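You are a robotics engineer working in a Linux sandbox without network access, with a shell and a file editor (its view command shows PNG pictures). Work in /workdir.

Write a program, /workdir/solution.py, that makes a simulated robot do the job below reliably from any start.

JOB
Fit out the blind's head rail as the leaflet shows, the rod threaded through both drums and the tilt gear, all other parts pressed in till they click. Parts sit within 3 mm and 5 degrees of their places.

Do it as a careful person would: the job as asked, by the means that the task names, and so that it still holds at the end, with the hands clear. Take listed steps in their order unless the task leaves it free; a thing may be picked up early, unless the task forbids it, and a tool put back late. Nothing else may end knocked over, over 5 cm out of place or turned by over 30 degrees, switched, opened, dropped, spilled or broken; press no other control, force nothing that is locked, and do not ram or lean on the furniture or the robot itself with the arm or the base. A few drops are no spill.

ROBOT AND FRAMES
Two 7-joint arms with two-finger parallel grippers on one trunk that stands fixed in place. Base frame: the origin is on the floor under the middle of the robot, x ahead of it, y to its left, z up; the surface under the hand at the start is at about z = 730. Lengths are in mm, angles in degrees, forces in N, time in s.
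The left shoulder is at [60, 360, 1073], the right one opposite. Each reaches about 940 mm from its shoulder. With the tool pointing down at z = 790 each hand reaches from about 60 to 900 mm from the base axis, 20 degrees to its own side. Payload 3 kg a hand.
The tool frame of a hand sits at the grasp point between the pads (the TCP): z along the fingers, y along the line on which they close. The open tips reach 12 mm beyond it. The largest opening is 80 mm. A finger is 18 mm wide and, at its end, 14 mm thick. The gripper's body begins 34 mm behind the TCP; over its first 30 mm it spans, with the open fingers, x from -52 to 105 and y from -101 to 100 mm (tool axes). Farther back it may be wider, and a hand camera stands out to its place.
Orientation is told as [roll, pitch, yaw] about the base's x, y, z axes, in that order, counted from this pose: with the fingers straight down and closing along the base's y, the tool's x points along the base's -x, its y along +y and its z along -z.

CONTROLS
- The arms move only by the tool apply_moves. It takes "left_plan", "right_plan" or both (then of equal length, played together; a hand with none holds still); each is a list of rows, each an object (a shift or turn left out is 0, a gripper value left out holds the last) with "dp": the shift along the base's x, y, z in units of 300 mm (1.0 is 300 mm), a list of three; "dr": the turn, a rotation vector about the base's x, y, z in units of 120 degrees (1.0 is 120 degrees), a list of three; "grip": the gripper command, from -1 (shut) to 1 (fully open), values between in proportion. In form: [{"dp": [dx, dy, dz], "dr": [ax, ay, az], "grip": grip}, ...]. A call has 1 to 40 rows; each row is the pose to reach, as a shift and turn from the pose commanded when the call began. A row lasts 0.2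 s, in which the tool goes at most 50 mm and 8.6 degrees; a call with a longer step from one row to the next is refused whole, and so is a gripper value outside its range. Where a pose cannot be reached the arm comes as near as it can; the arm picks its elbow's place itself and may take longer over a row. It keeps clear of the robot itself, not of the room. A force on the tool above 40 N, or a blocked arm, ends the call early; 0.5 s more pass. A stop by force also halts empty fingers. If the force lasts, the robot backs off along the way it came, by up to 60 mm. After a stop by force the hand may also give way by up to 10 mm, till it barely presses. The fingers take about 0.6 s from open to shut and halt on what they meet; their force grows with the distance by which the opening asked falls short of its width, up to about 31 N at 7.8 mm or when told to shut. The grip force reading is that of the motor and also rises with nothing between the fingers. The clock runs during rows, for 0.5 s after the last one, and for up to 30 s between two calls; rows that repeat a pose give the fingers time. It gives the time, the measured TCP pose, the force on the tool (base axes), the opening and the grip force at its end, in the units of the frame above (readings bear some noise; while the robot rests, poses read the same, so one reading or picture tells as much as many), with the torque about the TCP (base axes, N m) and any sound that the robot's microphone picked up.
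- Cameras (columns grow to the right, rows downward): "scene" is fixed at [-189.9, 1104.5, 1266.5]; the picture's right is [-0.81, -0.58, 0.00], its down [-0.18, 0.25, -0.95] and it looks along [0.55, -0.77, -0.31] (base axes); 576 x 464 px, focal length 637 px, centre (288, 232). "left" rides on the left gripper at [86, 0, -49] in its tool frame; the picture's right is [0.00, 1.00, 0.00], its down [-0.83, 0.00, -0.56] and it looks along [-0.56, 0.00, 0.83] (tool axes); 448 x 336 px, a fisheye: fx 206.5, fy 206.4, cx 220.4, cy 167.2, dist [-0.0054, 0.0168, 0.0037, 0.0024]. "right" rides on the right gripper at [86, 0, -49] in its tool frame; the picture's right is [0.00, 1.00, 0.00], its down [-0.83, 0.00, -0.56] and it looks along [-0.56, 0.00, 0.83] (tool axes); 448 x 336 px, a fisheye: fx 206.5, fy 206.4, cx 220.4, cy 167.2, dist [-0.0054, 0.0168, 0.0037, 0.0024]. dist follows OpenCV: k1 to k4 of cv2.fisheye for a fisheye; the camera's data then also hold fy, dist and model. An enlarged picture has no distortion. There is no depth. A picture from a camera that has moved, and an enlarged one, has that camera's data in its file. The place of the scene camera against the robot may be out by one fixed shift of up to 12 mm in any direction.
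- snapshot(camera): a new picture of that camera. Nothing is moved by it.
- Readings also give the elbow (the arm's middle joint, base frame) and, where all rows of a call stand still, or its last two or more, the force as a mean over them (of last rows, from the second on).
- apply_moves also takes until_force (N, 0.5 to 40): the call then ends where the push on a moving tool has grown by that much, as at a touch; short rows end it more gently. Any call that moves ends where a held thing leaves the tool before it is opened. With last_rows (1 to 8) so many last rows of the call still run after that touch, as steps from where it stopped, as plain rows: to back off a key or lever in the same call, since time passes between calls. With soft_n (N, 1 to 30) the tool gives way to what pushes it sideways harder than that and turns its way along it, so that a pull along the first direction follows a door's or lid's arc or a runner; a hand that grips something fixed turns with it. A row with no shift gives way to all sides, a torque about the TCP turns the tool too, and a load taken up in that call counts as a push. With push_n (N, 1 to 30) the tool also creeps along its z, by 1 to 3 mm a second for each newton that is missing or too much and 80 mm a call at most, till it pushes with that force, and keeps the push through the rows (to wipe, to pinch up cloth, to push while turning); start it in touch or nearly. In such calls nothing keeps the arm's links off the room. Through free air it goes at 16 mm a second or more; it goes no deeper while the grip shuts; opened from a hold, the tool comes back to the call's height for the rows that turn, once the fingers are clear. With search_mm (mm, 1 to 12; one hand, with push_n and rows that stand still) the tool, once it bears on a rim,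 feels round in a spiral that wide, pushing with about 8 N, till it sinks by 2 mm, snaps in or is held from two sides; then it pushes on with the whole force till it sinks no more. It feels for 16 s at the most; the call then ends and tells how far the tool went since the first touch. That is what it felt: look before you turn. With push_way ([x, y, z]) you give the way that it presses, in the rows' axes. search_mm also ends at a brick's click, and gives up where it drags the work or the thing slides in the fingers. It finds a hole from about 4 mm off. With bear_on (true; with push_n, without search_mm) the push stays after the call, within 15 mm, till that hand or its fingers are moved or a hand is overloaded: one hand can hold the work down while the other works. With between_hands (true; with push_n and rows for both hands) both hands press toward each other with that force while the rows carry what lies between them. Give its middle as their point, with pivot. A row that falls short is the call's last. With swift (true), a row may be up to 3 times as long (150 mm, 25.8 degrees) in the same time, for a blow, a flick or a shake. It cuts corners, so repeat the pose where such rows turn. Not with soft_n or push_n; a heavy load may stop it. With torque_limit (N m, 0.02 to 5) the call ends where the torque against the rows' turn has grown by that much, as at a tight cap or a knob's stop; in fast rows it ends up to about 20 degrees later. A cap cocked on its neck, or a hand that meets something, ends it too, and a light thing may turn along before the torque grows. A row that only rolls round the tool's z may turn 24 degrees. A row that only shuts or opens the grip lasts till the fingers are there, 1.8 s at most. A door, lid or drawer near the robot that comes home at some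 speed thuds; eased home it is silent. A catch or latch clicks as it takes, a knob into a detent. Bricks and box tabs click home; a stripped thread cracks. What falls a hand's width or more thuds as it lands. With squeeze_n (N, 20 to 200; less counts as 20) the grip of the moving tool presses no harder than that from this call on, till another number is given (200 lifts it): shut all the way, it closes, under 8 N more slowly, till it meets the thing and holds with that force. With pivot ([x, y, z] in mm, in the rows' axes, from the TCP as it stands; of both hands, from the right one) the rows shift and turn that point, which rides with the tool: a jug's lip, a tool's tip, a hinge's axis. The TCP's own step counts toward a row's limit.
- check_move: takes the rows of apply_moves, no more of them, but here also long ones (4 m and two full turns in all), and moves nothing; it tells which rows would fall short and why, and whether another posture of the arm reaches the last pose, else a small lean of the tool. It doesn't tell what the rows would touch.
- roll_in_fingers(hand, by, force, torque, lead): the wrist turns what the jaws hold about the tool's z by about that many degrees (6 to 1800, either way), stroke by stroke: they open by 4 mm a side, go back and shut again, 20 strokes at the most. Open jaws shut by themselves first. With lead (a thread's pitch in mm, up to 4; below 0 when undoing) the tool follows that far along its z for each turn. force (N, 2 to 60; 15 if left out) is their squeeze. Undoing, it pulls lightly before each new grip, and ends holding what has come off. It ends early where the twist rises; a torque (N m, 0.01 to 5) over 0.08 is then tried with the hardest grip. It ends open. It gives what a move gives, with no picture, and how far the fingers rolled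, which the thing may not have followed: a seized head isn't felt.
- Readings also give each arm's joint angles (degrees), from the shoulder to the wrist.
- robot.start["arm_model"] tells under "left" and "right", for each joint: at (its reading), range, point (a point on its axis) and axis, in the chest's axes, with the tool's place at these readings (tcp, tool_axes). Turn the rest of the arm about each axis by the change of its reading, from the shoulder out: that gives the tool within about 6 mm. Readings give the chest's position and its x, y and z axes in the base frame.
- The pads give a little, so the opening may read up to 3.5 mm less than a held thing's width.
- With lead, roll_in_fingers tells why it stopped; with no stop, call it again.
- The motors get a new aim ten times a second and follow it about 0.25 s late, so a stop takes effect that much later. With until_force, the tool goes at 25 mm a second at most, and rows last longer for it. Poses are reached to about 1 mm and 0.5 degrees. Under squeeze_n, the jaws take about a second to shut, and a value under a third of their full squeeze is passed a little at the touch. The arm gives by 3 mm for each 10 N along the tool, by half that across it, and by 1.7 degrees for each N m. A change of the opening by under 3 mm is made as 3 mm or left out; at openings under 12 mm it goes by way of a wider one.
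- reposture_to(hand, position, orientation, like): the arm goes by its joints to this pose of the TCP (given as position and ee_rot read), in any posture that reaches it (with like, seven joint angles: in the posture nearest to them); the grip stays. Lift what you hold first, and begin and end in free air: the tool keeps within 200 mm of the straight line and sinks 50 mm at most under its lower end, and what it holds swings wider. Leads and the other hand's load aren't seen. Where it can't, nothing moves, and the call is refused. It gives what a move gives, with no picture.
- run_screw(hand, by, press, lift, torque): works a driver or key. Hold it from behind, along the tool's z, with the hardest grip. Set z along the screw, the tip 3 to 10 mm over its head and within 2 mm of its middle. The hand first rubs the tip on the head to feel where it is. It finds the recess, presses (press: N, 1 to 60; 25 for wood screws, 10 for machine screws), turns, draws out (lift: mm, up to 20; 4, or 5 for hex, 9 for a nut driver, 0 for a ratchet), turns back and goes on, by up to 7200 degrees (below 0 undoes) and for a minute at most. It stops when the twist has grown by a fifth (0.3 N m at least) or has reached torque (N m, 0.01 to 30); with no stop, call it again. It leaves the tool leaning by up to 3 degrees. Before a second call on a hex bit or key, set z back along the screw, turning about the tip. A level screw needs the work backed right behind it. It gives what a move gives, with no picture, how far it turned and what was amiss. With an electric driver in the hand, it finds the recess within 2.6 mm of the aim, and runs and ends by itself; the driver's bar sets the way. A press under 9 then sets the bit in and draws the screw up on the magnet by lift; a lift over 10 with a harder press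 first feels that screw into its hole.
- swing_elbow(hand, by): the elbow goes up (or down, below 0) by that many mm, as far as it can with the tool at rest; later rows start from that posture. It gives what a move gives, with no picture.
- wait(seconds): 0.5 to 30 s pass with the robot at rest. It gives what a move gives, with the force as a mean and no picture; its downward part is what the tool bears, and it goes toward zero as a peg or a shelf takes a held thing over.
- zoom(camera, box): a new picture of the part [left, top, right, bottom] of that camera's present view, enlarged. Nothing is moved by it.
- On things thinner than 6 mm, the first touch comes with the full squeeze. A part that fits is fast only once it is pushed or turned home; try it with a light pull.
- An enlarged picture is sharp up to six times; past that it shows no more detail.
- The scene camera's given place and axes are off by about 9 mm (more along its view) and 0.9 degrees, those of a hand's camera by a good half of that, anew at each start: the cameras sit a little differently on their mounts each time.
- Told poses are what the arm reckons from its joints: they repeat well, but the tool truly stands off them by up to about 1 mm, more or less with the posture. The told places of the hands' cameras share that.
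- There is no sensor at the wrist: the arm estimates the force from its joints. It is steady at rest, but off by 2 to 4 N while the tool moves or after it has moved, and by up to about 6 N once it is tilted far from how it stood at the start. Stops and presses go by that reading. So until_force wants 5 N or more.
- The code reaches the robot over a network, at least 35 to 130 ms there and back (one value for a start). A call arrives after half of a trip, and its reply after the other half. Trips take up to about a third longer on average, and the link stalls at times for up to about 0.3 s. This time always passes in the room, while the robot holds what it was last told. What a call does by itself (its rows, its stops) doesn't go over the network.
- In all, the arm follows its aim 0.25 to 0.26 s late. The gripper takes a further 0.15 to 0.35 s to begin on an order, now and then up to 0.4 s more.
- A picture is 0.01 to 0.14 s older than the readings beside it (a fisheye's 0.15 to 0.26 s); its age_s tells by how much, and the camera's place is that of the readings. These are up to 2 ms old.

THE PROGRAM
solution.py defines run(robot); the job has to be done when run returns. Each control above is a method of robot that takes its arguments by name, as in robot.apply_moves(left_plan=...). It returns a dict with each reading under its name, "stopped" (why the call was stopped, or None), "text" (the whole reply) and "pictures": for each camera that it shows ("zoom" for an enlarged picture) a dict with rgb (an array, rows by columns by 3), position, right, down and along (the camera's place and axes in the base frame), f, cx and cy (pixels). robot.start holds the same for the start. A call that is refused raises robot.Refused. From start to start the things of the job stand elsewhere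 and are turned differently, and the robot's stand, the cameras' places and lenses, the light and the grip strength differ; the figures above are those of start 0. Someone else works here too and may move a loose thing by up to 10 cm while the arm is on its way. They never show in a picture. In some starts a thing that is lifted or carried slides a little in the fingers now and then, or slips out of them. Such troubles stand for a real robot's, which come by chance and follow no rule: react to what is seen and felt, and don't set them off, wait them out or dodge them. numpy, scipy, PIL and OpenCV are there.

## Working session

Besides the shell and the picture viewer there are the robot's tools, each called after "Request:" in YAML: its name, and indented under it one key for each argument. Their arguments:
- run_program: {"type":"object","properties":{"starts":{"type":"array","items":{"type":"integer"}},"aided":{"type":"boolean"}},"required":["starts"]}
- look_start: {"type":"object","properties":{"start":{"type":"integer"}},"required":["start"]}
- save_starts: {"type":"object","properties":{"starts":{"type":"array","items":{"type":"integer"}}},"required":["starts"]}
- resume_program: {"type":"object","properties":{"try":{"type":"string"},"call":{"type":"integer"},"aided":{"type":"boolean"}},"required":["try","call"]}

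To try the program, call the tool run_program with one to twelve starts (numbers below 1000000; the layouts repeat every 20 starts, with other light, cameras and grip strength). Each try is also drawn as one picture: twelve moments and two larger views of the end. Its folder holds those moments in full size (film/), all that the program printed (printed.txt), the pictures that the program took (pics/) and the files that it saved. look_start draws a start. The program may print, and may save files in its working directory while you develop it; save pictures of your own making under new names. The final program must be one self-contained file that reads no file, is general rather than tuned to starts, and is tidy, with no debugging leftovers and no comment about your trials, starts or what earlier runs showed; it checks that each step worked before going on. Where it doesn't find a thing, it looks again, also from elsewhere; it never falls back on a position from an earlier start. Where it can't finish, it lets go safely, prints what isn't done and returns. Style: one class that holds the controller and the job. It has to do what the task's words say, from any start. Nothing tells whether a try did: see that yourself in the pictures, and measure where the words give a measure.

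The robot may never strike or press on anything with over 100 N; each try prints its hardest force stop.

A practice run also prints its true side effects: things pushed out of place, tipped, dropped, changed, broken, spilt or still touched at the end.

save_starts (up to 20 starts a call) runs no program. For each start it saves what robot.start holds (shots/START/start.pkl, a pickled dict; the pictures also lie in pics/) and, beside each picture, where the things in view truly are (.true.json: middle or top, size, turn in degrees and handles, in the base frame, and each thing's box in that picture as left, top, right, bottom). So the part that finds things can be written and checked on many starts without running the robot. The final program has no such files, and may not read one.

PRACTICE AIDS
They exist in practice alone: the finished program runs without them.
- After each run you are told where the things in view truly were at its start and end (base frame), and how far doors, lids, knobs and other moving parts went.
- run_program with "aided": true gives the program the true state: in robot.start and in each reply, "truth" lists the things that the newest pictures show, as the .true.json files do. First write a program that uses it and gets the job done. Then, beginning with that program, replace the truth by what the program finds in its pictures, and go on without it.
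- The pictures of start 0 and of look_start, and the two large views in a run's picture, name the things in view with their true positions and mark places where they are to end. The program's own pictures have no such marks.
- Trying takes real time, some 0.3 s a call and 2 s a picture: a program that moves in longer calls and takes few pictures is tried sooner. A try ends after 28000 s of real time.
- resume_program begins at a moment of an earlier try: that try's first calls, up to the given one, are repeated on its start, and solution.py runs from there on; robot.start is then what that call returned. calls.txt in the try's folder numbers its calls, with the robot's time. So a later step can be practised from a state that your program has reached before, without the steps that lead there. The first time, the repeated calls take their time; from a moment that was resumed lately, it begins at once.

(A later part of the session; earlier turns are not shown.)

Request:
run_program:
  starts: [1,3,4,5,7,9,10,13,14,16,17,18]
  aided: true

```text
start 1: the program ran to its end; ended at 32 s after 35 calls; force stops 0; side effects: none; picture: runs/008_start1/film.png
truly, at the start (base frame, mm): tape drum middle [498.0, -118.0, 766.0], turned -90.0 degrees; tape drum middle [498.0, -203.0, 766.0], turned -90.0 degrees; tilt rod middle [591.0, 17.0, 769.0], turned -90.0 degrees; cord lock middle [416.0, -216.0, 756.0], turned -59.0 degrees; end plug middle [580.0, 357.0, 773.0], turned -90.0 degrees; drum cradle middle [541.0, 441.0, 760.0], turned 10.0 degrees; end plug middle [580.0, -323.0, 773.0], turned -90.0 degrees; drum cradle middle [478.0, 112.0, 769.0], turned -99.0 degrees; tilt gear middle [569.0, 303.0, 773.0], turned 47.0 degrees; centre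 brace middle [498.0, 37.0, 773.0], turned -90.0 degrees; teal work board middle [470.0, 17.0, 751.0], turned -90.0 degrees; head rail middle [390.0, 147.0, 768.0], turned -90.0 degrees; leaflet middle [850.0, 87.0, 863.0], turned -92.0 degrees
truly, at the end (base frame, mm): tape drum middle [498.0, -118.0, 766.0], turned -90.0 degrees; tape drum middle [498.0, -203.0, 766.0], turned -90.0 degrees; tilt rod middle [591.0, 17.0, 769.0], turned -90.0 degrees; cord lock middle [416.0, -216.0, 756.0], turned -59.0 degrees; end plug middle [580.0, 357.0, 773.0], turned -90.0 degrees; drum cradle middle [541.0, 441.0, 760.0], turned 10.0 degrees; end plug middle [580.0, -323.0, 773.0], turned -90.0 degrees; drum cradle middle [478.0, 112.0, 769.0], turned -99.0 degrees; tilt gear middle [569.0, 303.0, 773.0], turned 47.0 degrees; centre brace middle [498.0, 37.0, 773.0], turned -90.0 degrees; teal work board middle [470.0, 17.0, 751.0], turned -90.0 degrees; head rail middle [390.0, 147.0, 768.0], turned -90.0 degrees; green work board middle [635.0, 17.0, 619.0], turned -90.0 degrees; leaflet middle [850.0, 87.0, 863.0], turned -92.0 degrees
size': [460.0, 57.0, 40.0], 'yaw': -90.0, 'tilt': 0, 'foot_top_z': [748.0, 788.0]}, {'name': 'green work board', 'centre': [635.0, 17.0, 619.0], 'size': [860.0, 340.0, 8.0], 'yaw': -90.0, 'tilt': 0, 'foot_top_z': [615.0, 623.0]}, {'name': 'leaflet', 'centre': [850.0, 87.0, 863.0], 'size': [420.0, 193.0, 265.0], 'yaw': -92.0, 'tilt': 0, 'foot_top_z': [730.0, 995.0]}], 'pictures': {}}
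{'stopped': None, 'text': 'every row is in reach', 'every row is in reach': '', 'truth': [{'name': 'tape drum', 'centre': [498.0, -118.0, 766.0], 'size': [50.0, 34.0, 34.0], 'yaw': -90.0, 'tilt': 0, 'foot_top_z': [749.0, 783.0]}, {'name': 'tape drum', 'centre': [498.0, -203.0, 766.0], 'size': [50.0, 34.0, 34.0], 'yaw': -90.0, 'tilt': 0, 'foot_top_z': [749.0, 783.0]}, {'name': 'tilt rod', 'centre': [591.0, 17.0, 769.0], 'size': [418.0, 7.0, 7.0], 'yaw': -90.0, 'tilt': 15, 'foot_top_z': [765.0, 774.0]}, {'name': 'cord lock', 'centre': [416.0, -216.0, 756.0], 'size': [30.0, 50.0, 16.0], 'yaw': -59.0, 'tilt': 0, 'foot_top_z': [748.0, 764.0]}, {'name': 'end plug', 'centre': [580.0, 357.0, 773.0], 'size': [12.0, 50.0, 50.0], 'yaw': -90.0, 'tilt': 0, 'foot_top_z': [748.0, 798.0]}, {'name': 'drum cradle', 'centre': [541.0, 441.0, 760.0], 'size': [46.0, 50.0, 43.0], 'yaw': 10.0, 'tilt': 32, 'foot_top_z': [729.0, 792.0]}, {'name': 'end plug', 'centre': [580.0, -323.0, 773.0], 'size': [12.0, 50.0, 50.0], 'yaw': -90.0, 'tilt': 0, 'foot_top_z': [748.0, 798.0]}, {'name': 'drum cradle', 'centre': [478.0, 112.0, 769.0], 'size': [46.0, 50.0, 43.0], 'yaw': -99.0, 'tilt': 0, 'foot_top_z': [748.0, 791.0]}, {'name': 'tilt gear', 'centre': [569.0, 303.0, 773.0], 'size': [34.0, 50.0, 50.0], 'yaw': 47.0, 'tilt': 0, 'foot_top_z': [748.0, 798.0]}, {'name': 'centre brace', 'centre': [498.0, 37.0, 773.0], 'size': [20.0, 50.0, 50.0], 'yaw': -90.0, 'tilt': 0, 'foot_top_z': [748.0, 798.0]}, {'name': 'teal work board', 'centre': [470.0, 17.0, 751.0], 'size': [800.0, 310.0, 42.0], 'yaw': -90.0, 'tilt': 0, 'foot_top_z': [730.0, 772.0]}, {'name': 'head rail', 'centre': [390.0, 147.0, 768.0], 'size': [460.0, 57.0, 40.0], 'yaw': -90.0, 'tilt': 0, 'foot_top_z': [748.0, 788.0]}, {'name': 'green work board', 'centre':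 [635.0, 17.0, 619.0], 'size': [860.0, 340.0, 8.0], 'yaw': -90.0, 'tilt': 0, 'foot_top_z': [615.0, 623.0]}, {'name': 'leaflet', 'centre': [850.0, 87.0, 863.0], 'size': [420.0, 193.0, 265.0], 'yaw': -92.0, 'tilt': 0, 'foot_top_z': [730.0, 995.0]}], 'pictures': {}}
real 58.6256365776062 1798111834.0557456

start 3: the program ran to its end; ended at 30 s after 35 calls; force stops 0; side effects: none; picture: runs/008_start3/film.png
truly, at the start (base frame, mm): tape drum middle [498.0, -118.0, 766.0], turned -90.0 degrees; tape drum middle [498.0, -203.0, 766.0], turned -90.0 degrees; tilt rod middle [591.0, 17.0, 769.0], turned -90.0 degrees; cord lock middle [425.0, -189.0, 756.0], turned 62.0 degrees; end plug middle [580.0, 357.0, 773.0], turned -90.0 degrees; drum cradle middle [603.0, 433.0, 764.0], turned 49.0 degrees; end plug middle [580.0, -323.0, 773.0], turned -90.0 degrees; drum cradle middle [522.0, 153.0, 769.0], turned -56.0 degrees; tilt gear middle [683.0, 269.0, 755.0], turned -110.0 degrees; centre brace middle [498.0, 37.0, 773.0], turned -90.0 degrees; head rail middle [390.0, 147.0, 768.0], turned -90.0 degrees; leaflet middle [841.0, -1.0, 863.0], turned -100.0 degrees; teal work board middle [470.0, 17.0, 751.0], turned -90.0 degrees
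truly, at the end (base frame, mm): tape drum middle [498.0, -118.0, 766.0], turned -90.0 degrees; tape drum middle [498.0, -203.0, 766.0], turned -90.0 degrees; tilt rod middle [591.0, 17.0, 769.0], turned -90.0 degrees; cord lock middle [425.0, -189.0, 756.0], turned 62.0 degrees; end plug middle [580.0, 357.0, 773.0], turned -90.0 degrees; drum cradle middle [603.0, 433.0, 764.0], turned 49.0 degrees; end plug middle [580.0, -323.0, 773.0], turned -90.0 degrees; drum cradle middle [522.0, 153.0, 769.0], turned -56.0 degrees; tilt gear middle [683.0, 269.0, 755.0], turned -110.0 degrees; centre brace middle [498.0, 37.0, 773.0], turned -90.0 degrees; teal work board middle [470.0, 17.0, 751.0], turned -90.0 degrees; head rail middle [390.0, 147.0, 768.0], turned -90.0 degrees; leaflet middle [841.0, -1.0, 863.0], turned -100.0 degrees
, 'size': [20.0, 50.0, 50.0], 'yaw': -90.0, 'tilt': 0, 'foot_top_z': [748.0, 798.0]}, {'name': 'teal work board', 'centre': [470.0, 17.0, 751.0], 'size': [800.0, 310.0, 42.0], 'yaw': -90.0, 'tilt': 0, 'foot_top_z': [730.0, 772.0]}, {'name': 'head rail', 'centre': [390.0, 147.0, 768.0], 'size': [460.0, 57.0, 40.0], 'yaw': -90.0, 'tilt': 0, 'foot_top_z': [748.0, 788.0]}, {'name': 'leaflet', 'centre': [841.0, -1.0, 863.0], 'size': [420.0, 193.0, 265.0], 'yaw': -100.0, 'tilt': 0, 'foot_top_z': [730.0, 995.0]}], 'pictures': {}}
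{'stopped': None, 'text': 'every row is in reach', 'every row is in reach': '', 'truth': [{'name': 'tape drum', 'centre': [498.0, -118.0, 766.0], 'size': [50.0, 34.0, 34.0], 'yaw': -90.0, 'tilt': 0, 'foot_top_z': [749.0, 783.0]}, {'name': 'tape drum', 'centre': [498.0, -203.0, 766.0], 'size': [50.0, 34.0, 34.0], 'yaw': -90.0, 'tilt': 0, 'foot_top_z': [749.0, 783.0]}, {'name': 'tilt rod', 'centre': [591.0, 17.0, 769.0], 'size': [418.0, 7.0, 7.0], 'yaw': -90.0, 'tilt': 15, 'foot_top_z': [765.0, 774.0]}, {'name': 'cord lock', 'centre': [425.0, -189.0, 756.0], 'size': [30.0, 50.0, 16.0], 'yaw': 62.0, 'tilt': 0, 'foot_top_z': [748.0, 764.0]}, {'name': 'end plug', 'centre': [580.0, 357.0, 773.0], 'size': [12.0, 50.0, 50.0], 'yaw': -90.0, 'tilt': 0, 'foot_top_z': [748.0, 798.0]}, {'name': 'drum cradle', 'centre': [603.0, 433.0, 764.0], 'size': [46.0, 50.0, 43.0], 'yaw': 49.0, 'tilt': 29, 'foot_top_z': [729.0, 799.0]}, {'name': 'end plug', 'centre': [580.0, -323.0, 773.0], 'size': [12.0, 50.0, 50.0], 'yaw': -90.0, 'tilt': 0, 'foot_top_z': [748.0, 798.0]}, {'name': 'drum cradle', 'centre': [522.0, 153.0, 769.0], 'size': [46.0, 50.0, 43.0], 'yaw': -56.0, 'tilt': 0, 'foot_top_z': [748.0, 791.0]}, {'name': 'tilt gear', 'centre': [683.0, 269.0, 755.0], 'size': [34.0, 50.0, 50.0], 'yaw': -110.0, 'tilt': 0, 'foot_top_z': [730.0, 780.0]}, {'name': 'centre brace', 'centre': [498.0, 37.0, 773.0], 'size': [20.0, 50.0, 50.0], 'yaw': -90.0, 'tilt': 0, 'foot_top_z': [748.0, 798.0]}, {'name': 'teal work board', 'centre': [470.0, 17.0, 751.0], 'size': [800.0, 310.0, 42.0], 'yaw': -90.0, 'tilt': 0, 'foot_top_z': [730.0, 772.0]}, {'name': 'head rail', 'centre': [390.0, 147.0, 768.0], 'size': [460.0, 57.0, 40.0], 'yaw': -90.0, 'tilt': 0, 'foot_top_z': [748.0, 788.0]}, {'name': 'leaflet', 'centre':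 [841.0, -1.0, 863.0], 'size': [420.0, 193.0, 265.0], 'yaw': -100.0, 'tilt': 0, 'foot_top_z': [730.0, 995.0]}], 'pictures': {}}
real 62.46512579917908 1798111768.4522517

start 4: the program ran to its end; ended at 29 s after 35 calls; force stops 0; side effects: none; picture: runs/008_start4/film.png
truly, at the start (base frame, mm): tape drum middle [498.0, -218.0, 766.0], turned -90.0 degrees; tape drum middle [498.0, -303.0, 766.0], turned -90.0 degrees; tilt rod middle [591.0, -83.0, 769.0], turned -90.0 degrees; cord lock middle [398.0, -295.0, 756.0], turned 122.0 degrees; end plug middle [580.0, 257.0, 773.0], turned -90.0 degrees; drum cradle middle [485.0, 46.0, 769.0], turned 55.0 degrees; end plug middle [580.0, -423.0, 773.0], turned -90.0 degrees; drum cradle middle [490.0, 209.0, 769.0], turned 66.0 degrees; tilt gear middle [677.0, -55.0, 747.0], turned -138.0 degrees; centre brace middle [498.0, -63.0, 773.0], turned -90.0 degrees; leaflet middle [827.0, -12.0, 863.0], turned -72.0 degrees; head rail middle [390.0, 47.0, 768.0], turned -90.0 degrees; teal work board middle [470.0, -83.0, 751.0], turned -90.0 degrees
truly, at the end (base frame, mm): tape drum middle [498.0, -218.0, 766.0], turned -90.0 degrees; tape drum middle [498.0, -303.0, 766.0], turned -90.0 degrees; tilt rod middle [591.0, -83.0, 769.0], turned -90.0 degrees; cord lock middle [398.0, -295.0, 756.0], turned 122.0 degrees; end plug middle [580.0, 257.0, 773.0], turned -90.0 degrees; drum cradle middle [485.0, 46.0, 769.0], turned 55.0 degrees; end plug middle [580.0, -423.0, 773.0], turned -90.0 degrees; drum cradle middle [490.0, 209.0, 769.0], turned 66.0 degrees; tilt gear middle [677.0, -55.0, 747.0], turned -138.0 degrees; centre brace middle [498.0, -63.0, 773.0], turned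 -90.0 degrees; teal work board middle [470.0, -83.0, 751.0], turned -90.0 degrees; head rail middle [390.0, 47.0, 768.0], turned -90.0 degrees; leaflet middle [827.0, -12.0, 863.0], turned -72.0 degrees
 'size': [20.0, 50.0, 50.0], 'yaw': -90.0, 'tilt': 0, 'foot_top_z': [748.0, 798.0]}, {'name': 'teal work board', 'centre': [470.0, -83.0, 751.0], 'size': [800.0, 310.0, 42.0], 'yaw': -90.0, 'tilt': 0, 'foot_top_z': [730.0, 772.0]}, {'name': 'head rail', 'centre': [390.0, 47.0, 768.0], 'size': [460.0, 57.0, 40.0], 'yaw': -90.0, 'tilt': 0, 'foot_top_z': [748.0, 788.0]}, {'name': 'leaflet', 'centre': [827.0, -12.0, 863.0], 'size': [420.0, 193.0, 265.0], 'yaw': -72.0, 'tilt': 0, 'foot_top_z': [730.0, 995.0]}], 'pictures': {}}
{'stopped': None, 'text': 'every row is in reach', 'every row is in reach': '', 'truth': [{'name': 'tape drum', 'centre': [498.0, -218.0, 766.0], 'size': [50.0, 34.0, 34.0], 'yaw': -90.0, 'tilt': 0, 'foot_top_z': [749.0, 783.0]}, {'name': 'tape drum', 'centre': [498.0, -303.0, 766.0], 'size': [50.0, 34.0, 34.0], 'yaw': -90.0, 'tilt': 0, 'foot_top_z': [749.0, 783.0]}, {'name': 'tilt rod', 'centre': [591.0, -83.0, 769.0], 'size': [418.0, 7.0, 7.0], 'yaw': -90.0, 'tilt': 15, 'foot_top_z': [765.0, 774.0]}, {'name': 'cord lock', 'centre': [398.0, -295.0, 756.0], 'size': [30.0, 50.0, 16.0], 'yaw': 122.0, 'tilt': 0, 'foot_top_z': [748.0, 764.0]}, {'name': 'end plug', 'centre': [580.0, 257.0, 773.0], 'size': [12.0, 50.0, 50.0], 'yaw': -90.0, 'tilt': 0, 'foot_top_z': [748.0, 798.0]}, {'name': 'drum cradle', 'centre': [485.0, 46.0, 769.0], 'size': [46.0, 50.0, 43.0], 'yaw': 55.0, 'tilt': 0, 'foot_top_z': [748.0, 791.0]}, {'name': 'end plug', 'centre': [580.0, -423.0, 773.0], 'size': [12.0, 50.0, 50.0], 'yaw': -90.0, 'tilt': 0, 'foot_top_z': [748.0, 798.0]}, {'name':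 'drum cradle', 'centre': [490.0, 209.0, 769.0], 'size': [46.0, 50.0, 43.0], 'yaw': 66.0, 'tilt': 0, 'foot_top_z': [748.0, 791.0]}, {'name': 'tilt gear', 'centre': [677.0, -55.0, 747.0], 'size': [34.0, 50.0, 50.0], 'yaw': -138.0, 'tilt': 90, 'foot_top_z': [730.0, 764.0]}, {'name': 'centre brace', 'centre': [498.0, -63.0, 773.0], 'size': [20.0, 50.0, 50.0], 'yaw': -90.0, 'tilt': 0, 'foot_top_z': [748.0, 798.0]}, {'name': 'teal work board', 'centre': [470.0, -83.0, 751.0], 'size': [800.0, 310.0, 42.0], 'yaw': -90.0, 'tilt': 0, 'foot_top_z': [730.0, 772.0]}, {'name': 'head rail', 'centre': [390.0, 47.0, 768.0], 'size': [460.0, 57.0, 40.0], 'yaw': -90.0, 'tilt': 0, 'foot_top_z': [748.0, 788.0]}, {'name': 'leaflet', 'centre': [827.0, -12.0, 863.0], 'size': [420.0, 193.0, 265.0], 'yaw': -72.0, 'tilt': 0, 'foot_top_z': [730.0, 995.0]}], 'pictures': {}}
real 59.04164791107178 1798111831.6805933

start 5: the program ran to its end; ended at 30 s after 35 calls; force stops 0; side effects: none; picture: runs/008_start5/film.png
truly, at the start (base frame, mm): tape drum middle [448.0, -118.0, 766.0], turned -90.0 degrees; tape drum middle [448.0, -203.0, 766.0], turned -90.0 degrees; tilt rod middle [541.0, 17.0, 769.0], turned -90.0 degrees; cord lock middle [365.0, -236.0, 756.0], turned 8.0 degrees; end plug middle [530.0, 357.0, 773.0], turned -90.0 degrees; drum cradle middle [414.0, 96.0, 769.0], turned 30.0 degrees; end plug middle [530.0, -323.0, 773.0], turned -90.0 degrees; drum cradle middle [455.0, -26.0, 769.0], turned -144.0 degrees; tilt gear middle [611.0, 375.0, 755.0], turned -97.0 degrees; centre brace middle [448.0, 37.0, 773.0], turned -90.0 degrees; leaflet middle [708.0, 20.0, 863.0], turned -93.0 degrees; head rail middle [340.0, 147.0, 768.0], turned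 -90.0 degrees; teal work board middle [420.0, 17.0, 751.0], turned -90.0 degrees
truly, at the end (base frame, mm): tape drum middle [448.0, -118.0, 766.0], turned -90.0 degrees; tape drum middle [448.0, -203.0, 766.0], turned -90.0 degrees; tilt rod middle [541.0, 17.0, 769.0], turned -90.0 degrees; cord lock middle [365.0, -236.0, 756.0], turned 8.0 degrees; end plug middle [530.0, 357.0, 773.0], turned -90.0 degrees; drum cradle middle [414.0, 96.0, 769.0], turned 30.0 degrees; end plug middle [530.0, -323.0, 773.0], turned -90.0 degrees; drum cradle middle [455.0, -26.0, 769.0], turned -144.0 degrees; tilt gear middle [611.0, 375.0, 755.0], turned -97.0 degrees; centre brace middle [448.0, 37.0, 773.0], turned -90.0 degrees; teal work board middle [420.0, 17.0, 751.0], turned -90.0 degrees; head rail middle [340.0, 147.0, 768.0], turned -90.0 degrees; leaflet middle [708.0, 20.0, 863.0], turned -93.0 degrees
 773.0], 'size': [20.0, 50.0, 50.0], 'yaw': -90.0, 'tilt': 0, 'foot_top_z': [748.0, 798.0]}, {'name': 'teal work board', 'centre': [420.0, 17.0, 751.0], 'size': [800.0, 310.0, 42.0], 'yaw': -90.0, 'tilt': 0, 'foot_top_z': [730.0, 772.0]}, {'name': 'head rail', 'centre': [340.0, 147.0, 768.0], 'size': [460.0, 57.0, 40.0], 'yaw': -90.0, 'tilt': 0, 'foot_top_z': [748.0, 788.0]}, {'name': 'leaflet', 'centre': [708.0, 20.0, 863.0], 'size': [420.0, 193.0, 265.0], 'yaw': -93.0, 'tilt': 0, 'foot_top_z': [730.0, 995.0]}], 'pictures': {}}
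{'stopped': None, 'text': 'every row is in reach', 'every row is in reach': '', 'truth': [{'name': 'tape drum', 'centre': [448.0, -118.0, 766.0], 'size': [50.0, 34.0, 34.0], 'yaw': -90.0, 'tilt': 0, 'foot_top_z': [749.0, 783.0]}, {'name': 'tape drum', 'centre': [448.0, -203.0, 766.0], 'size': [50.0, 34.0, 34.0], 'yaw': -90.0, 'tilt': 0, 'foot_top_z': [749.0, 783.0]}, {'name': 'tilt rod', 'centre': [541.0, 17.0, 769.0], 'size': [418.0, 7.0, 7.0], 'yaw': -90.0, 'tilt': 15, 'foot_top_z': [765.0, 774.0]}, {'name': 'cord lock', 'centre': [365.0, -236.0, 756.0], 'size': [30.0, 50.0, 16.0], 'yaw': 8.0, 'tilt': 0, 'foot_top_z': [748.0, 764.0]}, {'name': 'end plug', 'centre': [530.0, 357.0, 773.0], 'size': [12.0, 50.0, 50.0], 'yaw': -90.0, 'tilt': 0, 'foot_top_z': [748.0, 798.0]}, {'name': 'drum cradle', 'centre': [414.0, 96.0, 769.0], 'size': [46.0, 50.0, 43.0], 'yaw': 30.0, 'tilt': 0, 'foot_top_z': [748.0, 791.0]}, {'name': 'end plug', 'centre': [530.0, -323.0, 773.0], 'size': [12.0, 50.0, 50.0], 'yaw': -90.0, 'tilt': 0, 'foot_top_z': [748.0, 798.0]}, {'name': 'drum cradle', 'centre': [455.0, -26.0, 769.0], 'size': [46.0, 50.0, 43.0], 'yaw': -144.0, 'tilt': 0, 'foot_top_z': [748.0, 791.0]}, {'name': 'tilt gear', 'centre': [611.0, 375.0, 755.0], 'size': [34.0, 50.0, 50.0], 'yaw': -97.0, 'tilt': 0, 'foot_top_z': [730.0, 780.0]}, {'name': 'centre brace', 'centre': [448.0, 37.0, 773.0], 'size': [20.0, 50.0, 50.0], 'yaw': -90.0, 'tilt': 0, 'foot_top_z': [748.0, 798.0]}, {'name': 'teal work board', 'centre': [420.0, 17.0, 751.0], 'size': [800.0, 310.0, 42.0], 'yaw': -90.0, 'tilt': 0, 'foot_top_z': [730.0, 772.0]}, {'name': 'head rail', 'centre': [340.0, 147.0, 768.0], 'size': [460.0, 57.0, 40.0], 'yaw': -90.0, 'tilt': 0, 'foot_top_z': [748.0, 788.0]}, {'name': 'leaflet', 'centre': [708.0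, 20.0, 863.0], 'size': [420.0, 193.0, 265.0], 'yaw': -93.0, 'tilt': 0, 'foot_top_z': [730.0, 995.0]}], 'pictures': {}}
real 64.41340112686157 1798111768.46638

start 7: the program ran to its end; ended at 32 s after 35 calls; force stops 0; side effects: none; picture: runs/008_start7/film.png
truly, at the start (base frame, mm): tape drum middle [548.0, -268.0, 766.0], turned -90.0 degrees; tape drum middle [548.0, -353.0, 766.0], turned -90.0 degrees; tilt rod middle [641.0, -133.0, 769.0], turned -90.0 degrees; cord lock middle [464.0, -369.0, 756.0], turned 124.0 degrees; end plug middle [630.0, 207.0, 773.0], turned -90.0 degrees; drum cradle middle [596.0, 289.0, 762.0], turned -47.0 degrees; end plug middle [630.0, -473.0, 773.0], turned -90.0 degrees; drum cradle middle [519.0, -33.0, 769.0], turned -175.0 degrees; tilt gear middle [715.0, 80.0, 747.0], turned 94.0 degrees; centre brace middle [548.0, -113.0, 773.0], turned -90.0 degrees; head rail middle [440.0, -3.0, 768.0], turned -90.0 degrees; teal work board middle [520.0, -133.0, 751.0], turned -90.0 degrees
truly, at the end (base frame, mm): tape drum middle [548.0, -268.0, 766.0], turned -90.0 degrees; tape drum middle [548.0, -353.0, 766.0], turned -90.0 degrees; tilt rod middle [641.0, -133.0, 769.0], turned -90.0 degrees; cord lock middle [464.0, -369.0, 756.0], turned 124.0 degrees; end plug middle [630.0, 207.0, 773.0], turned -90.0 degrees; drum cradle middle [596.0, 289.0, 762.0], turned -47.0 degrees; end plug middle [630.0, -473.0, 773.0], turned -90.0 degrees; drum cradle middle [519.0, -33.0, 769.0], turned -175.0 degrees; tilt gear middle [715.0, 80.0, 747.0], turned 94.0 degrees; centre brace middle [548.0, -113.0, 773.0], turned -90.0 degrees; teal work board middle [520.0, -133.0, 751.0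], turned -90.0 degrees; head rail middle [440.0, -3.0, 768.0], turned -90.0 degrees; leaflet middle [851.0, -126.0, 863.0], turned -91.0 degrees
: [20.0, 50.0, 50.0], 'yaw': -90.0, 'tilt': 0, 'foot_top_z': [748.0, 798.0]}, {'name': 'teal work board', 'centre': [520.0, -133.0, 751.0], 'size': [800.0, 310.0, 42.0], 'yaw': -90.0, 'tilt': 0, 'foot_top_z': [730.0, 772.0]}, {'name': 'head rail', 'centre': [440.0, -3.0, 768.0], 'size': [460.0, 57.0, 40.0], 'yaw': -90.0, 'tilt': 0, 'foot_top_z': [748.0, 788.0]}, {'name': 'leaflet', 'centre': [851.0, -126.0, 863.0], 'size': [420.0, 193.0, 265.0], 'yaw': -91.0, 'tilt': 0, 'foot_top_z': [730.0, 995.0]}], 'pictures': {}}
{'stopped': None, 'text': 'every row is in reach', 'every row is in reach': '', 'truth': [{'name': 'tape drum', 'centre': [548.0, -268.0, 766.0], 'size': [50.0, 34.0, 34.0], 'yaw': -90.0, 'tilt': 0, 'foot_top_z': [749.0, 783.0]}, {'name': 'tape drum', 'centre': [548.0, -353.0, 766.0], 'size': [50.0, 34.0, 34.0], 'yaw': -90.0, 'tilt': 0, 'foot_top_z': [749.0, 783.0]}, {'name': 'tilt rod', 'centre': [641.0, -133.0, 769.0], 'size': [418.0, 7.0, 7.0], 'yaw': -90.0, 'tilt': 15, 'foot_top_z': [765.0, 774.0]}, {'name': 'cord lock', 'centre': [464.0, -369.0, 756.0], 'size': [30.0, 50.0, 16.0], 'yaw': 124.0, 'tilt': 0, 'foot_top_z': [748.0, 764.0]}, {'name': 'end plug', 'centre': [630.0, 207.0, 773.0], 'size': [12.0, 50.0, 50.0], 'yaw': -90.0, 'tilt': 0, 'foot_top_z': [748.0, 798.0]}, {'name': 'drum cradle', 'centre': [596.0, 289.0, 762.0], 'size': [46.0, 50.0, 43.0], 'yaw': -47.0, 'tilt': 23, 'foot_top_z': [729.0, 795.0]}, {'name': 'end plug', 'centre': [630.0, -473.0, 773.0], 'size': [12.0, 50.0, 50.0], 'yaw': -90.0, 'tilt': 0, 'foot_top_z': [748.0, 798.0]}, {'name': 'drum cradle', 'centre': [519.0, -33.0, 769.0], 'size':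 [46.0, 50.0, 43.0], 'yaw': -175.0, 'tilt': 0, 'foot_top_z': [748.0, 791.0]}, {'name': 'tilt gear', 'centre': [715.0, 80.0, 747.0], 'size': [34.0, 50.0, 50.0], 'yaw': 94.0, 'tilt': 90, 'foot_top_z': [730.0, 764.0]}, {'name': 'centre brace', 'centre': [548.0, -113.0, 773.0], 'size': [20.0, 50.0, 50.0], 'yaw': -90.0, 'tilt': 0, 'foot_top_z': [748.0, 798.0]}, {'name': 'teal work board', 'centre': [520.0, -133.0, 751.0], 'size': [800.0, 310.0, 42.0], 'yaw': -90.0, 'tilt': 0, 'foot_top_z': [730.0, 772.0]}, {'name': 'head rail', 'centre': [440.0, -3.0, 768.0], 'size': [460.0, 57.0, 40.0], 'yaw': -90.0, 'tilt': 0, 'foot_top_z': [748.0, 788.0]}, {'name': 'leaflet', 'centre': [851.0, -126.0, 863.0], 'size': [420.0, 193.0, 265.0], 'yaw': -91.0, 'tilt': 0, 'foot_top_z': [730.0, 995.0]}], 'pictures': {}}
real 64.66168856620789 1798111769.527844

start 9: the program ran to its end; ended at 29 s after 35 calls; force stops 0; side effects: none; picture: runs/008_start9/film.png
truly, at the start (base frame, mm): tape drum middle [448.0, -168.0, 766.0], turned -90.0 degrees; tape drum middle [448.0, -253.0, 766.0], turned -90.0 degrees; tilt rod middle [541.0, -33.0, 769.0], turned -90.0 degrees; cord lock middle [441.0, -380.0, 756.0], turned 107.0 degrees; end plug middle [530.0, 307.0, 773.0], turned -90.0 degrees; drum cradle middle [521.0, 403.0, 758.0], turned -63.0 degrees; end plug middle [530.0, -373.0, 773.0], turned -90.0 degrees; drum cradle middle [433.0, 178.0, 769.0], turned -131.0 degrees; tilt gear middle [607.0, 237.0, 755.0], turned -70.0 degrees; centre brace middle [448.0, -13.0, 773.0], turned -90.0 degrees; leaflet middle [764.0, -18.0, 863.0], turned -93.0 degrees; teal work board middle [420.0, -33.0, 751.0], turned -90.0 degrees; head rail middle [340.0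, 97.0, 768.0], turned -90.0 degrees
truly, at the end (base frame, mm): tape drum middle [448.0, -168.0, 766.0], turned -90.0 degrees; tape drum middle [448.0, -253.0, 766.0], turned -90.0 degrees; tilt rod middle [541.0, -33.0, 769.0], turned -90.0 degrees; cord lock middle [441.0, -380.0, 756.0], turned 107.0 degrees; end plug middle [530.0, 307.0, 773.0], turned -90.0 degrees; drum cradle middle [521.0, 403.0, 758.0], turned -63.0 degrees; end plug middle [530.0, -373.0, 773.0], turned -90.0 degrees; drum cradle middle [433.0, 178.0, 769.0], turned -131.0 degrees; tilt gear middle [607.0, 237.0, 755.0], turned -70.0 degrees; centre brace middle [448.0, -13.0, 773.0], turned -90.0 degrees; teal work board middle [420.0, -33.0, 751.0], turned -90.0 degrees; head rail middle [340.0, 97.0, 768.0], turned -90.0 degrees; leaflet middle [764.0, -18.0, 863.0], turned -93.0 degrees
ize': [20.0, 50.0, 50.0], 'yaw': -90.0, 'tilt': 0, 'foot_top_z': [748.0, 798.0]}, {'name': 'teal work board', 'centre': [420.0, -33.0, 751.0], 'size': [800.0, 310.0, 42.0], 'yaw': -90.0, 'tilt': 0, 'foot_top_z': [730.0, 772.0]}, {'name': 'head rail', 'centre': [340.0, 97.0, 768.0], 'size': [460.0, 57.0, 40.0], 'yaw': -90.0, 'tilt': 0, 'foot_top_z': [748.0, 788.0]}, {'name': 'leaflet', 'centre': [764.0, -18.0, 863.0], 'size': [420.0, 193.0, 265.0], 'yaw': -93.0, 'tilt': 0, 'foot_top_z': [730.0, 995.0]}], 'pictures': {}}
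{'stopped': None, 'text': 'every row is in reach', 'every row is in reach': '', 'truth': [{'name': 'tape drum', 'centre': [448.0, -168.0, 766.0], 'size': [50.0, 34.0, 34.0], 'yaw': -90.0, 'tilt': 0, 'foot_top_z': [749.0, 783.0]}, {'name': 'tape drum', 'centre': [448.0, -253.0, 766.0], 'size': [50.0, 34.0, 34.0], 'yaw': -90.0, 'tilt': 0, 'foot_top_z': [749.0, 783.0]}, {'name': 'tilt rod', 'centre': [541.0, -33.0, 769.0], 'size': [418.0, 7.0, 7.0], 'yaw': -90.0, 'tilt': 15, 'foot_top_z': [765.0, 774.0]}, {'name': 'cord lock', 'centre': [441.0, -380.0, 756.0], 'size': [30.0, 50.0, 16.0], 'yaw': 107.0, 'tilt': 0, 'foot_top_z': [748.0, 764.0]}, {'name': 'end plug', 'centre': [530.0, 307.0, 773.0], 'size': [12.0, 50.0, 50.0], 'yaw': -90.0, 'tilt': 0, 'foot_top_z': [748.0, 798.0]}, {'name': 'drum cradle', 'centre': [521.0, 403.0, 758.0], 'size': [46.0, 50.0, 43.0], 'yaw': -63.0, 'tilt': 25, 'foot_top_z': [729.0, 788.0]}, {'name': 'end plug', 'centre': [530.0, -373.0, 773.0], 'size': [12.0, 50.0, 50.0], 'yaw': -90.0, 'tilt': 0, 'foot_top_z': [748.0, 798.0]}, {'name': 'drum cradle', 'centre': [433.0, 178.0, 769.0], 'size': [46.0, 50.0, 43.0], 'yaw': -131.0, 'tilt': 0, 'foot_top_z': [748.0, 791.0]}, {'name': 'tilt gear', 'centre': [607.0, 237.0, 755.0], 'size': [34.0, 50.0, 50.0], 'yaw': -70.0, 'tilt': 0, 'foot_top_z': [730.0, 780.0]}, {'name': 'centre brace', 'centre': [448.0, -13.0, 773.0], 'size': [20.0, 50.0, 50.0], 'yaw': -90.0, 'tilt': 0, 'foot_top_z': [748.0, 798.0]}, {'name': 'teal work board', 'centre': [420.0, -33.0, 751.0], 'size': [800.0, 310.0, 42.0], 'yaw': -90.0, 'tilt': 0, 'foot_top_z': [730.0, 772.0]}, {'name': 'head rail', 'centre': [340.0, 97.0, 768.0], 'size': [460.0, 57.0, 40.0], 'yaw': -90.0, 'tilt': 0, 'foot_top_z': [748.0, 788.0]}, {'name': 'leaflet', 'centre':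 [764.0, -18.0, 863.0], 'size': [420.0, 193.0, 265.0], 'yaw': -93.0, 'tilt': 0, 'foot_top_z': [730.0, 995.0]}], 'pictures': {}}
real 56.56820034980774 1798111838.0246205

start 10: the program ran to its end; ended at 30 s after 35 calls; force stops 0; side effects: none; picture: runs/008_start10/film.png
truly, at the start (base frame, mm): tape drum middle [598.0, -218.0, 766.0], turned -90.0 degrees; tape drum middle [598.0, -303.0, 766.0], turned -90.0 degrees; tilt rod middle [691.0, -83.0, 769.0], turned -90.0 degrees; cord lock middle [584.0, -113.0, 756.0], turned 12.0 degrees; end plug middle [680.0, 257.0, 773.0], turned -90.0 degrees; drum cradle middle [756.0, 325.0, 759.0], turned -10.0 degrees; end plug middle [680.0, -423.0, 773.0], turned -90.0 degrees; drum cradle middle [622.0, 178.0, 769.0], turned 49.0 degrees; tilt gear middle [757.0, 136.0, 755.0], turned -171.0 degrees; centre brace middle [598.0, -63.0, 773.0], turned -90.0 degrees; teal work board middle [570.0, -83.0, 751.0], turned -90.0 degrees; head rail middle [490.0, 47.0, 768.0], turned -90.0 degrees
truly, at the end (base frame, mm): tape drum middle [598.0, -218.0, 766.0], turned -90.0 degrees; tape drum middle [598.0, -303.0, 766.0], turned -90.0 degrees; tilt rod middle [691.0, -83.0, 769.0], turned -90.0 degrees; cord lock middle [584.0, -113.0, 756.0], turned 12.0 degrees; end plug middle [680.0, 257.0, 773.0], turned -90.0 degrees; drum cradle middle [756.0, 325.0, 759.0], turned -10.0 degrees; end plug middle [680.0, -423.0, 773.0], turned -90.0 degrees; drum cradle middle [622.0, 178.0, 769.0], turned 49.0 degrees; tilt gear middle [757.0, 136.0, 755.0], turned -171.0 degrees; centre brace middle [598.0, -63.0, 773.0], turned -90.0 degrees; teal work board middle [570.0, -83.0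, 751.0], turned -90.0 degrees; head rail middle [490.0, 47.0, 768.0], turned -90.0 degrees; leaflet middle [922.0, -140.0, 863.0], turned -101.0 degrees
ze': [20.0, 50.0, 50.0], 'yaw': -90.0, 'tilt': 0, 'foot_top_z': [748.0, 798.0]}, {'name': 'teal work board', 'centre': [570.0, -83.0, 751.0], 'size': [800.0, 310.0, 42.0], 'yaw': -90.0, 'tilt': 0, 'foot_top_z': [730.0, 772.0]}, {'name': 'head rail', 'centre': [490.0, 47.0, 768.0], 'size': [460.0, 57.0, 40.0], 'yaw': -90.0, 'tilt': 0, 'foot_top_z': [748.0, 788.0]}, {'name': 'leaflet', 'centre': [922.0, -140.0, 863.0], 'size': [420.0, 193.0, 265.0], 'yaw': -101.0, 'tilt': 0, 'foot_top_z': [730.0, 995.0]}], 'pictures': {}}
{'stopped': None, 'text': 'every row is in reach', 'every row is in reach': '', 'truth': [{'name': 'tape drum', 'centre': [598.0, -218.0, 766.0], 'size': [50.0, 34.0, 34.0], 'yaw': -90.0, 'tilt': 0, 'foot_top_z': [749.0, 783.0]}, {'name': 'tape drum', 'centre': [598.0, -303.0, 766.0], 'size': [50.0, 34.0, 34.0], 'yaw': -90.0, 'tilt': 0, 'foot_top_z': [749.0, 783.0]}, {'name': 'tilt rod', 'centre': [691.0, -83.0, 769.0], 'size': [418.0, 7.0, 7.0], 'yaw': -90.0, 'tilt': 15, 'foot_top_z': [765.0, 774.0]}, {'name': 'cord lock', 'centre': [584.0, -113.0, 756.0], 'size': [30.0, 50.0, 16.0], 'yaw': 12.0, 'tilt': 0, 'foot_top_z': [748.0, 764.0]}, {'name': 'end plug', 'centre': [680.0, 257.0, 773.0], 'size': [12.0, 50.0, 50.0], 'yaw': -90.0, 'tilt': 0, 'foot_top_z': [748.0, 798.0]}, {'name': 'drum cradle', 'centre': [756.0, 325.0, 759.0], 'size': [46.0, 50.0, 43.0], 'yaw': -10.0, 'tilt': 26, 'foot_top_z': [729.0, 788.0]}, {'name': 'end plug', 'centre': [680.0, -423.0, 773.0], 'size': [12.0, 50.0, 50.0], 'yaw': -90.0, 'tilt': 0, 'foot_top_z': [748.0, 798.0]}, {'name': 'drum cradle', 'centre': [622.0, 178.0, 769.0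], 'size': [46.0, 50.0, 43.0], 'yaw': 49.0, 'tilt': 0, 'foot_top_z': [748.0, 791.0]}, {'name': 'tilt gear', 'centre': [757.0, 136.0, 755.0], 'size': [34.0, 50.0, 50.0], 'yaw': -171.0, 'tilt': 0, 'foot_top_z': [730.0, 780.0]}, {'name': 'centre brace', 'centre': [598.0, -63.0, 773.0], 'size': [20.0, 50.0, 50.0], 'yaw': -90.0, 'tilt': 0, 'foot_top_z': [748.0, 798.0]}, {'name': 'teal work board', 'centre': [570.0, -83.0, 751.0], 'size': [800.0, 310.0, 42.0], 'yaw': -90.0, 'tilt': 0, 'foot_top_z': [730.0, 772.0]}, {'name': 'head rail', 'centre': [490.0, 47.0, 768.0], 'size': [460.0, 57.0, 40.0], 'yaw': -90.0, 'tilt': 0, 'foot_top_z': [748.0, 788.0]}, {'name': 'leaflet', 'centre': [922.0, -140.0, 863.0], 'size': [420.0, 193.0, 265.0], 'yaw': -101.0, 'tilt': 0, 'foot_top_z': [730.0, 995.0]}], 'pictures': {}}
real 67.88791418075562 1798111797.607339

start 13: the program ran to its end; ended at 29 s after 35 calls; force stops 0; side effects: none; picture: runs/008_start13/film.png
truly, at the start (base frame, mm): tape drum middle [448.0, -118.0, 766.0], turned -90.0 degrees; tape drum middle [448.0, -203.0, 766.0], turned -90.0 degrees; tilt rod middle [541.0, 17.0, 769.0], turned -90.0 degrees; cord lock middle [402.0, -20.0, 756.0], turned 10.0 degrees; end plug middle [530.0, 357.0, 773.0], turned -90.0 degrees; drum cradle middle [483.0, 409.0, 769.0], turned 51.0 degrees; end plug middle [530.0, -323.0, 773.0], turned -90.0 degrees; drum cradle middle [448.0, 190.0, 769.0], turned -118.0 degrees; tilt gear middle [507.0, 307.0, 773.0], turned 89.0 degrees; centre brace middle [448.0, 37.0, 773.0], turned -90.0 degrees; leaflet middle [771.0, 76.0, 863.0], turned -107.0 degrees; teal work board middle [420.0, 17.0, 751.0], turned -90.0 degrees; head rail middle [340.0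, 147.0, 768.0], turned -90.0 degrees
truly, at the end (base frame, mm): tape drum middle [448.0, -118.0, 766.0], turned -90.0 degrees; tape drum middle [448.0, -203.0, 766.0], turned -90.0 degrees; tilt rod middle [541.0, 17.0, 769.0], turned -90.0 degrees; cord lock middle [402.0, -20.0, 756.0], turned 10.0 degrees; end plug middle [530.0, 357.0, 773.0], turned -90.0 degrees; drum cradle middle [483.0, 409.0, 769.0], turned 51.0 degrees; end plug middle [530.0, -323.0, 773.0], turned -90.0 degrees; drum cradle middle [448.0, 190.0, 769.0], turned -118.0 degrees; tilt gear middle [507.0, 307.0, 773.0], turned 89.0 degrees; centre brace middle [448.0, 37.0, 773.0], turned -90.0 degrees; teal work board middle [420.0, 17.0, 751.0], turned -90.0 degrees; head rail middle [340.0, 147.0, 768.0], turned -90.0 degrees; leaflet middle [771.0, 76.0, 863.0], turned -107.0 degrees
.0], 'size': [20.0, 50.0, 50.0], 'yaw': -90.0, 'tilt': 0, 'foot_top_z': [748.0, 798.0]}, {'name': 'teal work board', 'centre': [420.0, 17.0, 751.0], 'size': [800.0, 310.0, 42.0], 'yaw': -90.0, 'tilt': 0, 'foot_top_z': [730.0, 772.0]}, {'name': 'head rail', 'centre': [340.0, 147.0, 768.0], 'size': [460.0, 57.0, 40.0], 'yaw': -90.0, 'tilt': 0, 'foot_top_z': [748.0, 788.0]}, {'name': 'leaflet', 'centre': [771.0, 76.0, 863.0], 'size': [420.0, 193.0, 265.0], 'yaw': -107.0, 'tilt': 0, 'foot_top_z': [730.0, 995.0]}], 'pictures': {}}
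{'stopped': None, 'text': 'every row is in reach', 'every row is in reach': '', 'truth': [{'name': 'tape drum', 'centre': [448.0, -118.0, 766.0], 'size': [50.0, 34.0, 34.0], 'yaw': -90.0, 'tilt': 0, 'foot_top_z': [749.0, 783.0]}, {'name': 'tape drum', 'centre': [448.0, -203.0, 766.0], 'size': [50.0, 34.0, 34.0], 'yaw': -90.0, 'tilt': 0, 'foot_top_z': [749.0, 783.0]}, {'name': 'tilt rod', 'centre': [541.0, 17.0, 769.0], 'size': [418.0, 7.0, 7.0], 'yaw': -90.0, 'tilt': 15, 'foot_top_z': [765.0, 774.0]}, {'name': 'cord lock', 'centre': [402.0, -20.0, 756.0], 'size': [30.0, 50.0, 16.0], 'yaw': 10.0, 'tilt': 0, 'foot_top_z': [748.0, 764.0]}, {'name': 'end plug', 'centre': [530.0, 357.0, 773.0], 'size': [12.0, 50.0, 50.0], 'yaw': -90.0, 'tilt': 0, 'foot_top_z': [748.0, 798.0]}, {'name': 'drum cradle', 'centre': [483.0, 409.0, 769.0], 'size': [46.0, 50.0, 43.0], 'yaw': 51.0, 'tilt': 0, 'foot_top_z': [748.0, 791.0]}, {'name': 'end plug', 'centre': [530.0, -323.0, 773.0], 'size': [12.0, 50.0, 50.0], 'yaw': -90.0, 'tilt': 0, 'foot_top_z': [748.0, 798.0]}, {'name': 'drum cradle', 'centre': [448.0, 190.0, 769.0], 'size': [46.0, 50.0, 43.0], 'yaw': -118.0, 'tilt': 0, 'foot_top_z': [748.0, 791.0]}, {'name': 'tilt gear', 'centre': [507.0, 307.0, 773.0], 'size': [34.0, 50.0, 50.0], 'yaw': 89.0, 'tilt': 0, 'foot_top_z': [748.0, 798.0]}, {'name': 'centre brace', 'centre': [448.0, 37.0, 773.0], 'size': [20.0, 50.0, 50.0], 'yaw': -90.0, 'tilt': 0, 'foot_top_z': [748.0, 798.0]}, {'name': 'teal work board', 'centre': [420.0, 17.0, 751.0], 'size': [800.0, 310.0, 42.0], 'yaw': -90.0, 'tilt': 0, 'foot_top_z': [730.0, 772.0]}, {'name': 'head rail', 'centre': [340.0, 147.0, 768.0], 'size': [460.0, 57.0, 40.0], 'yaw': -90.0, 'tilt': 0, 'foot_top_z': [748.0, 788.0]}, {'name': 'leaflet', 'centre': [771.0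, 76.0, 863.0], 'size': [420.0, 193.0, 265.0], 'yaw': -107.0, 'tilt': 0, 'foot_top_z': [730.0, 995.0]}], 'pictures': {}}
real 54.70976972579956 1798111835.9047132

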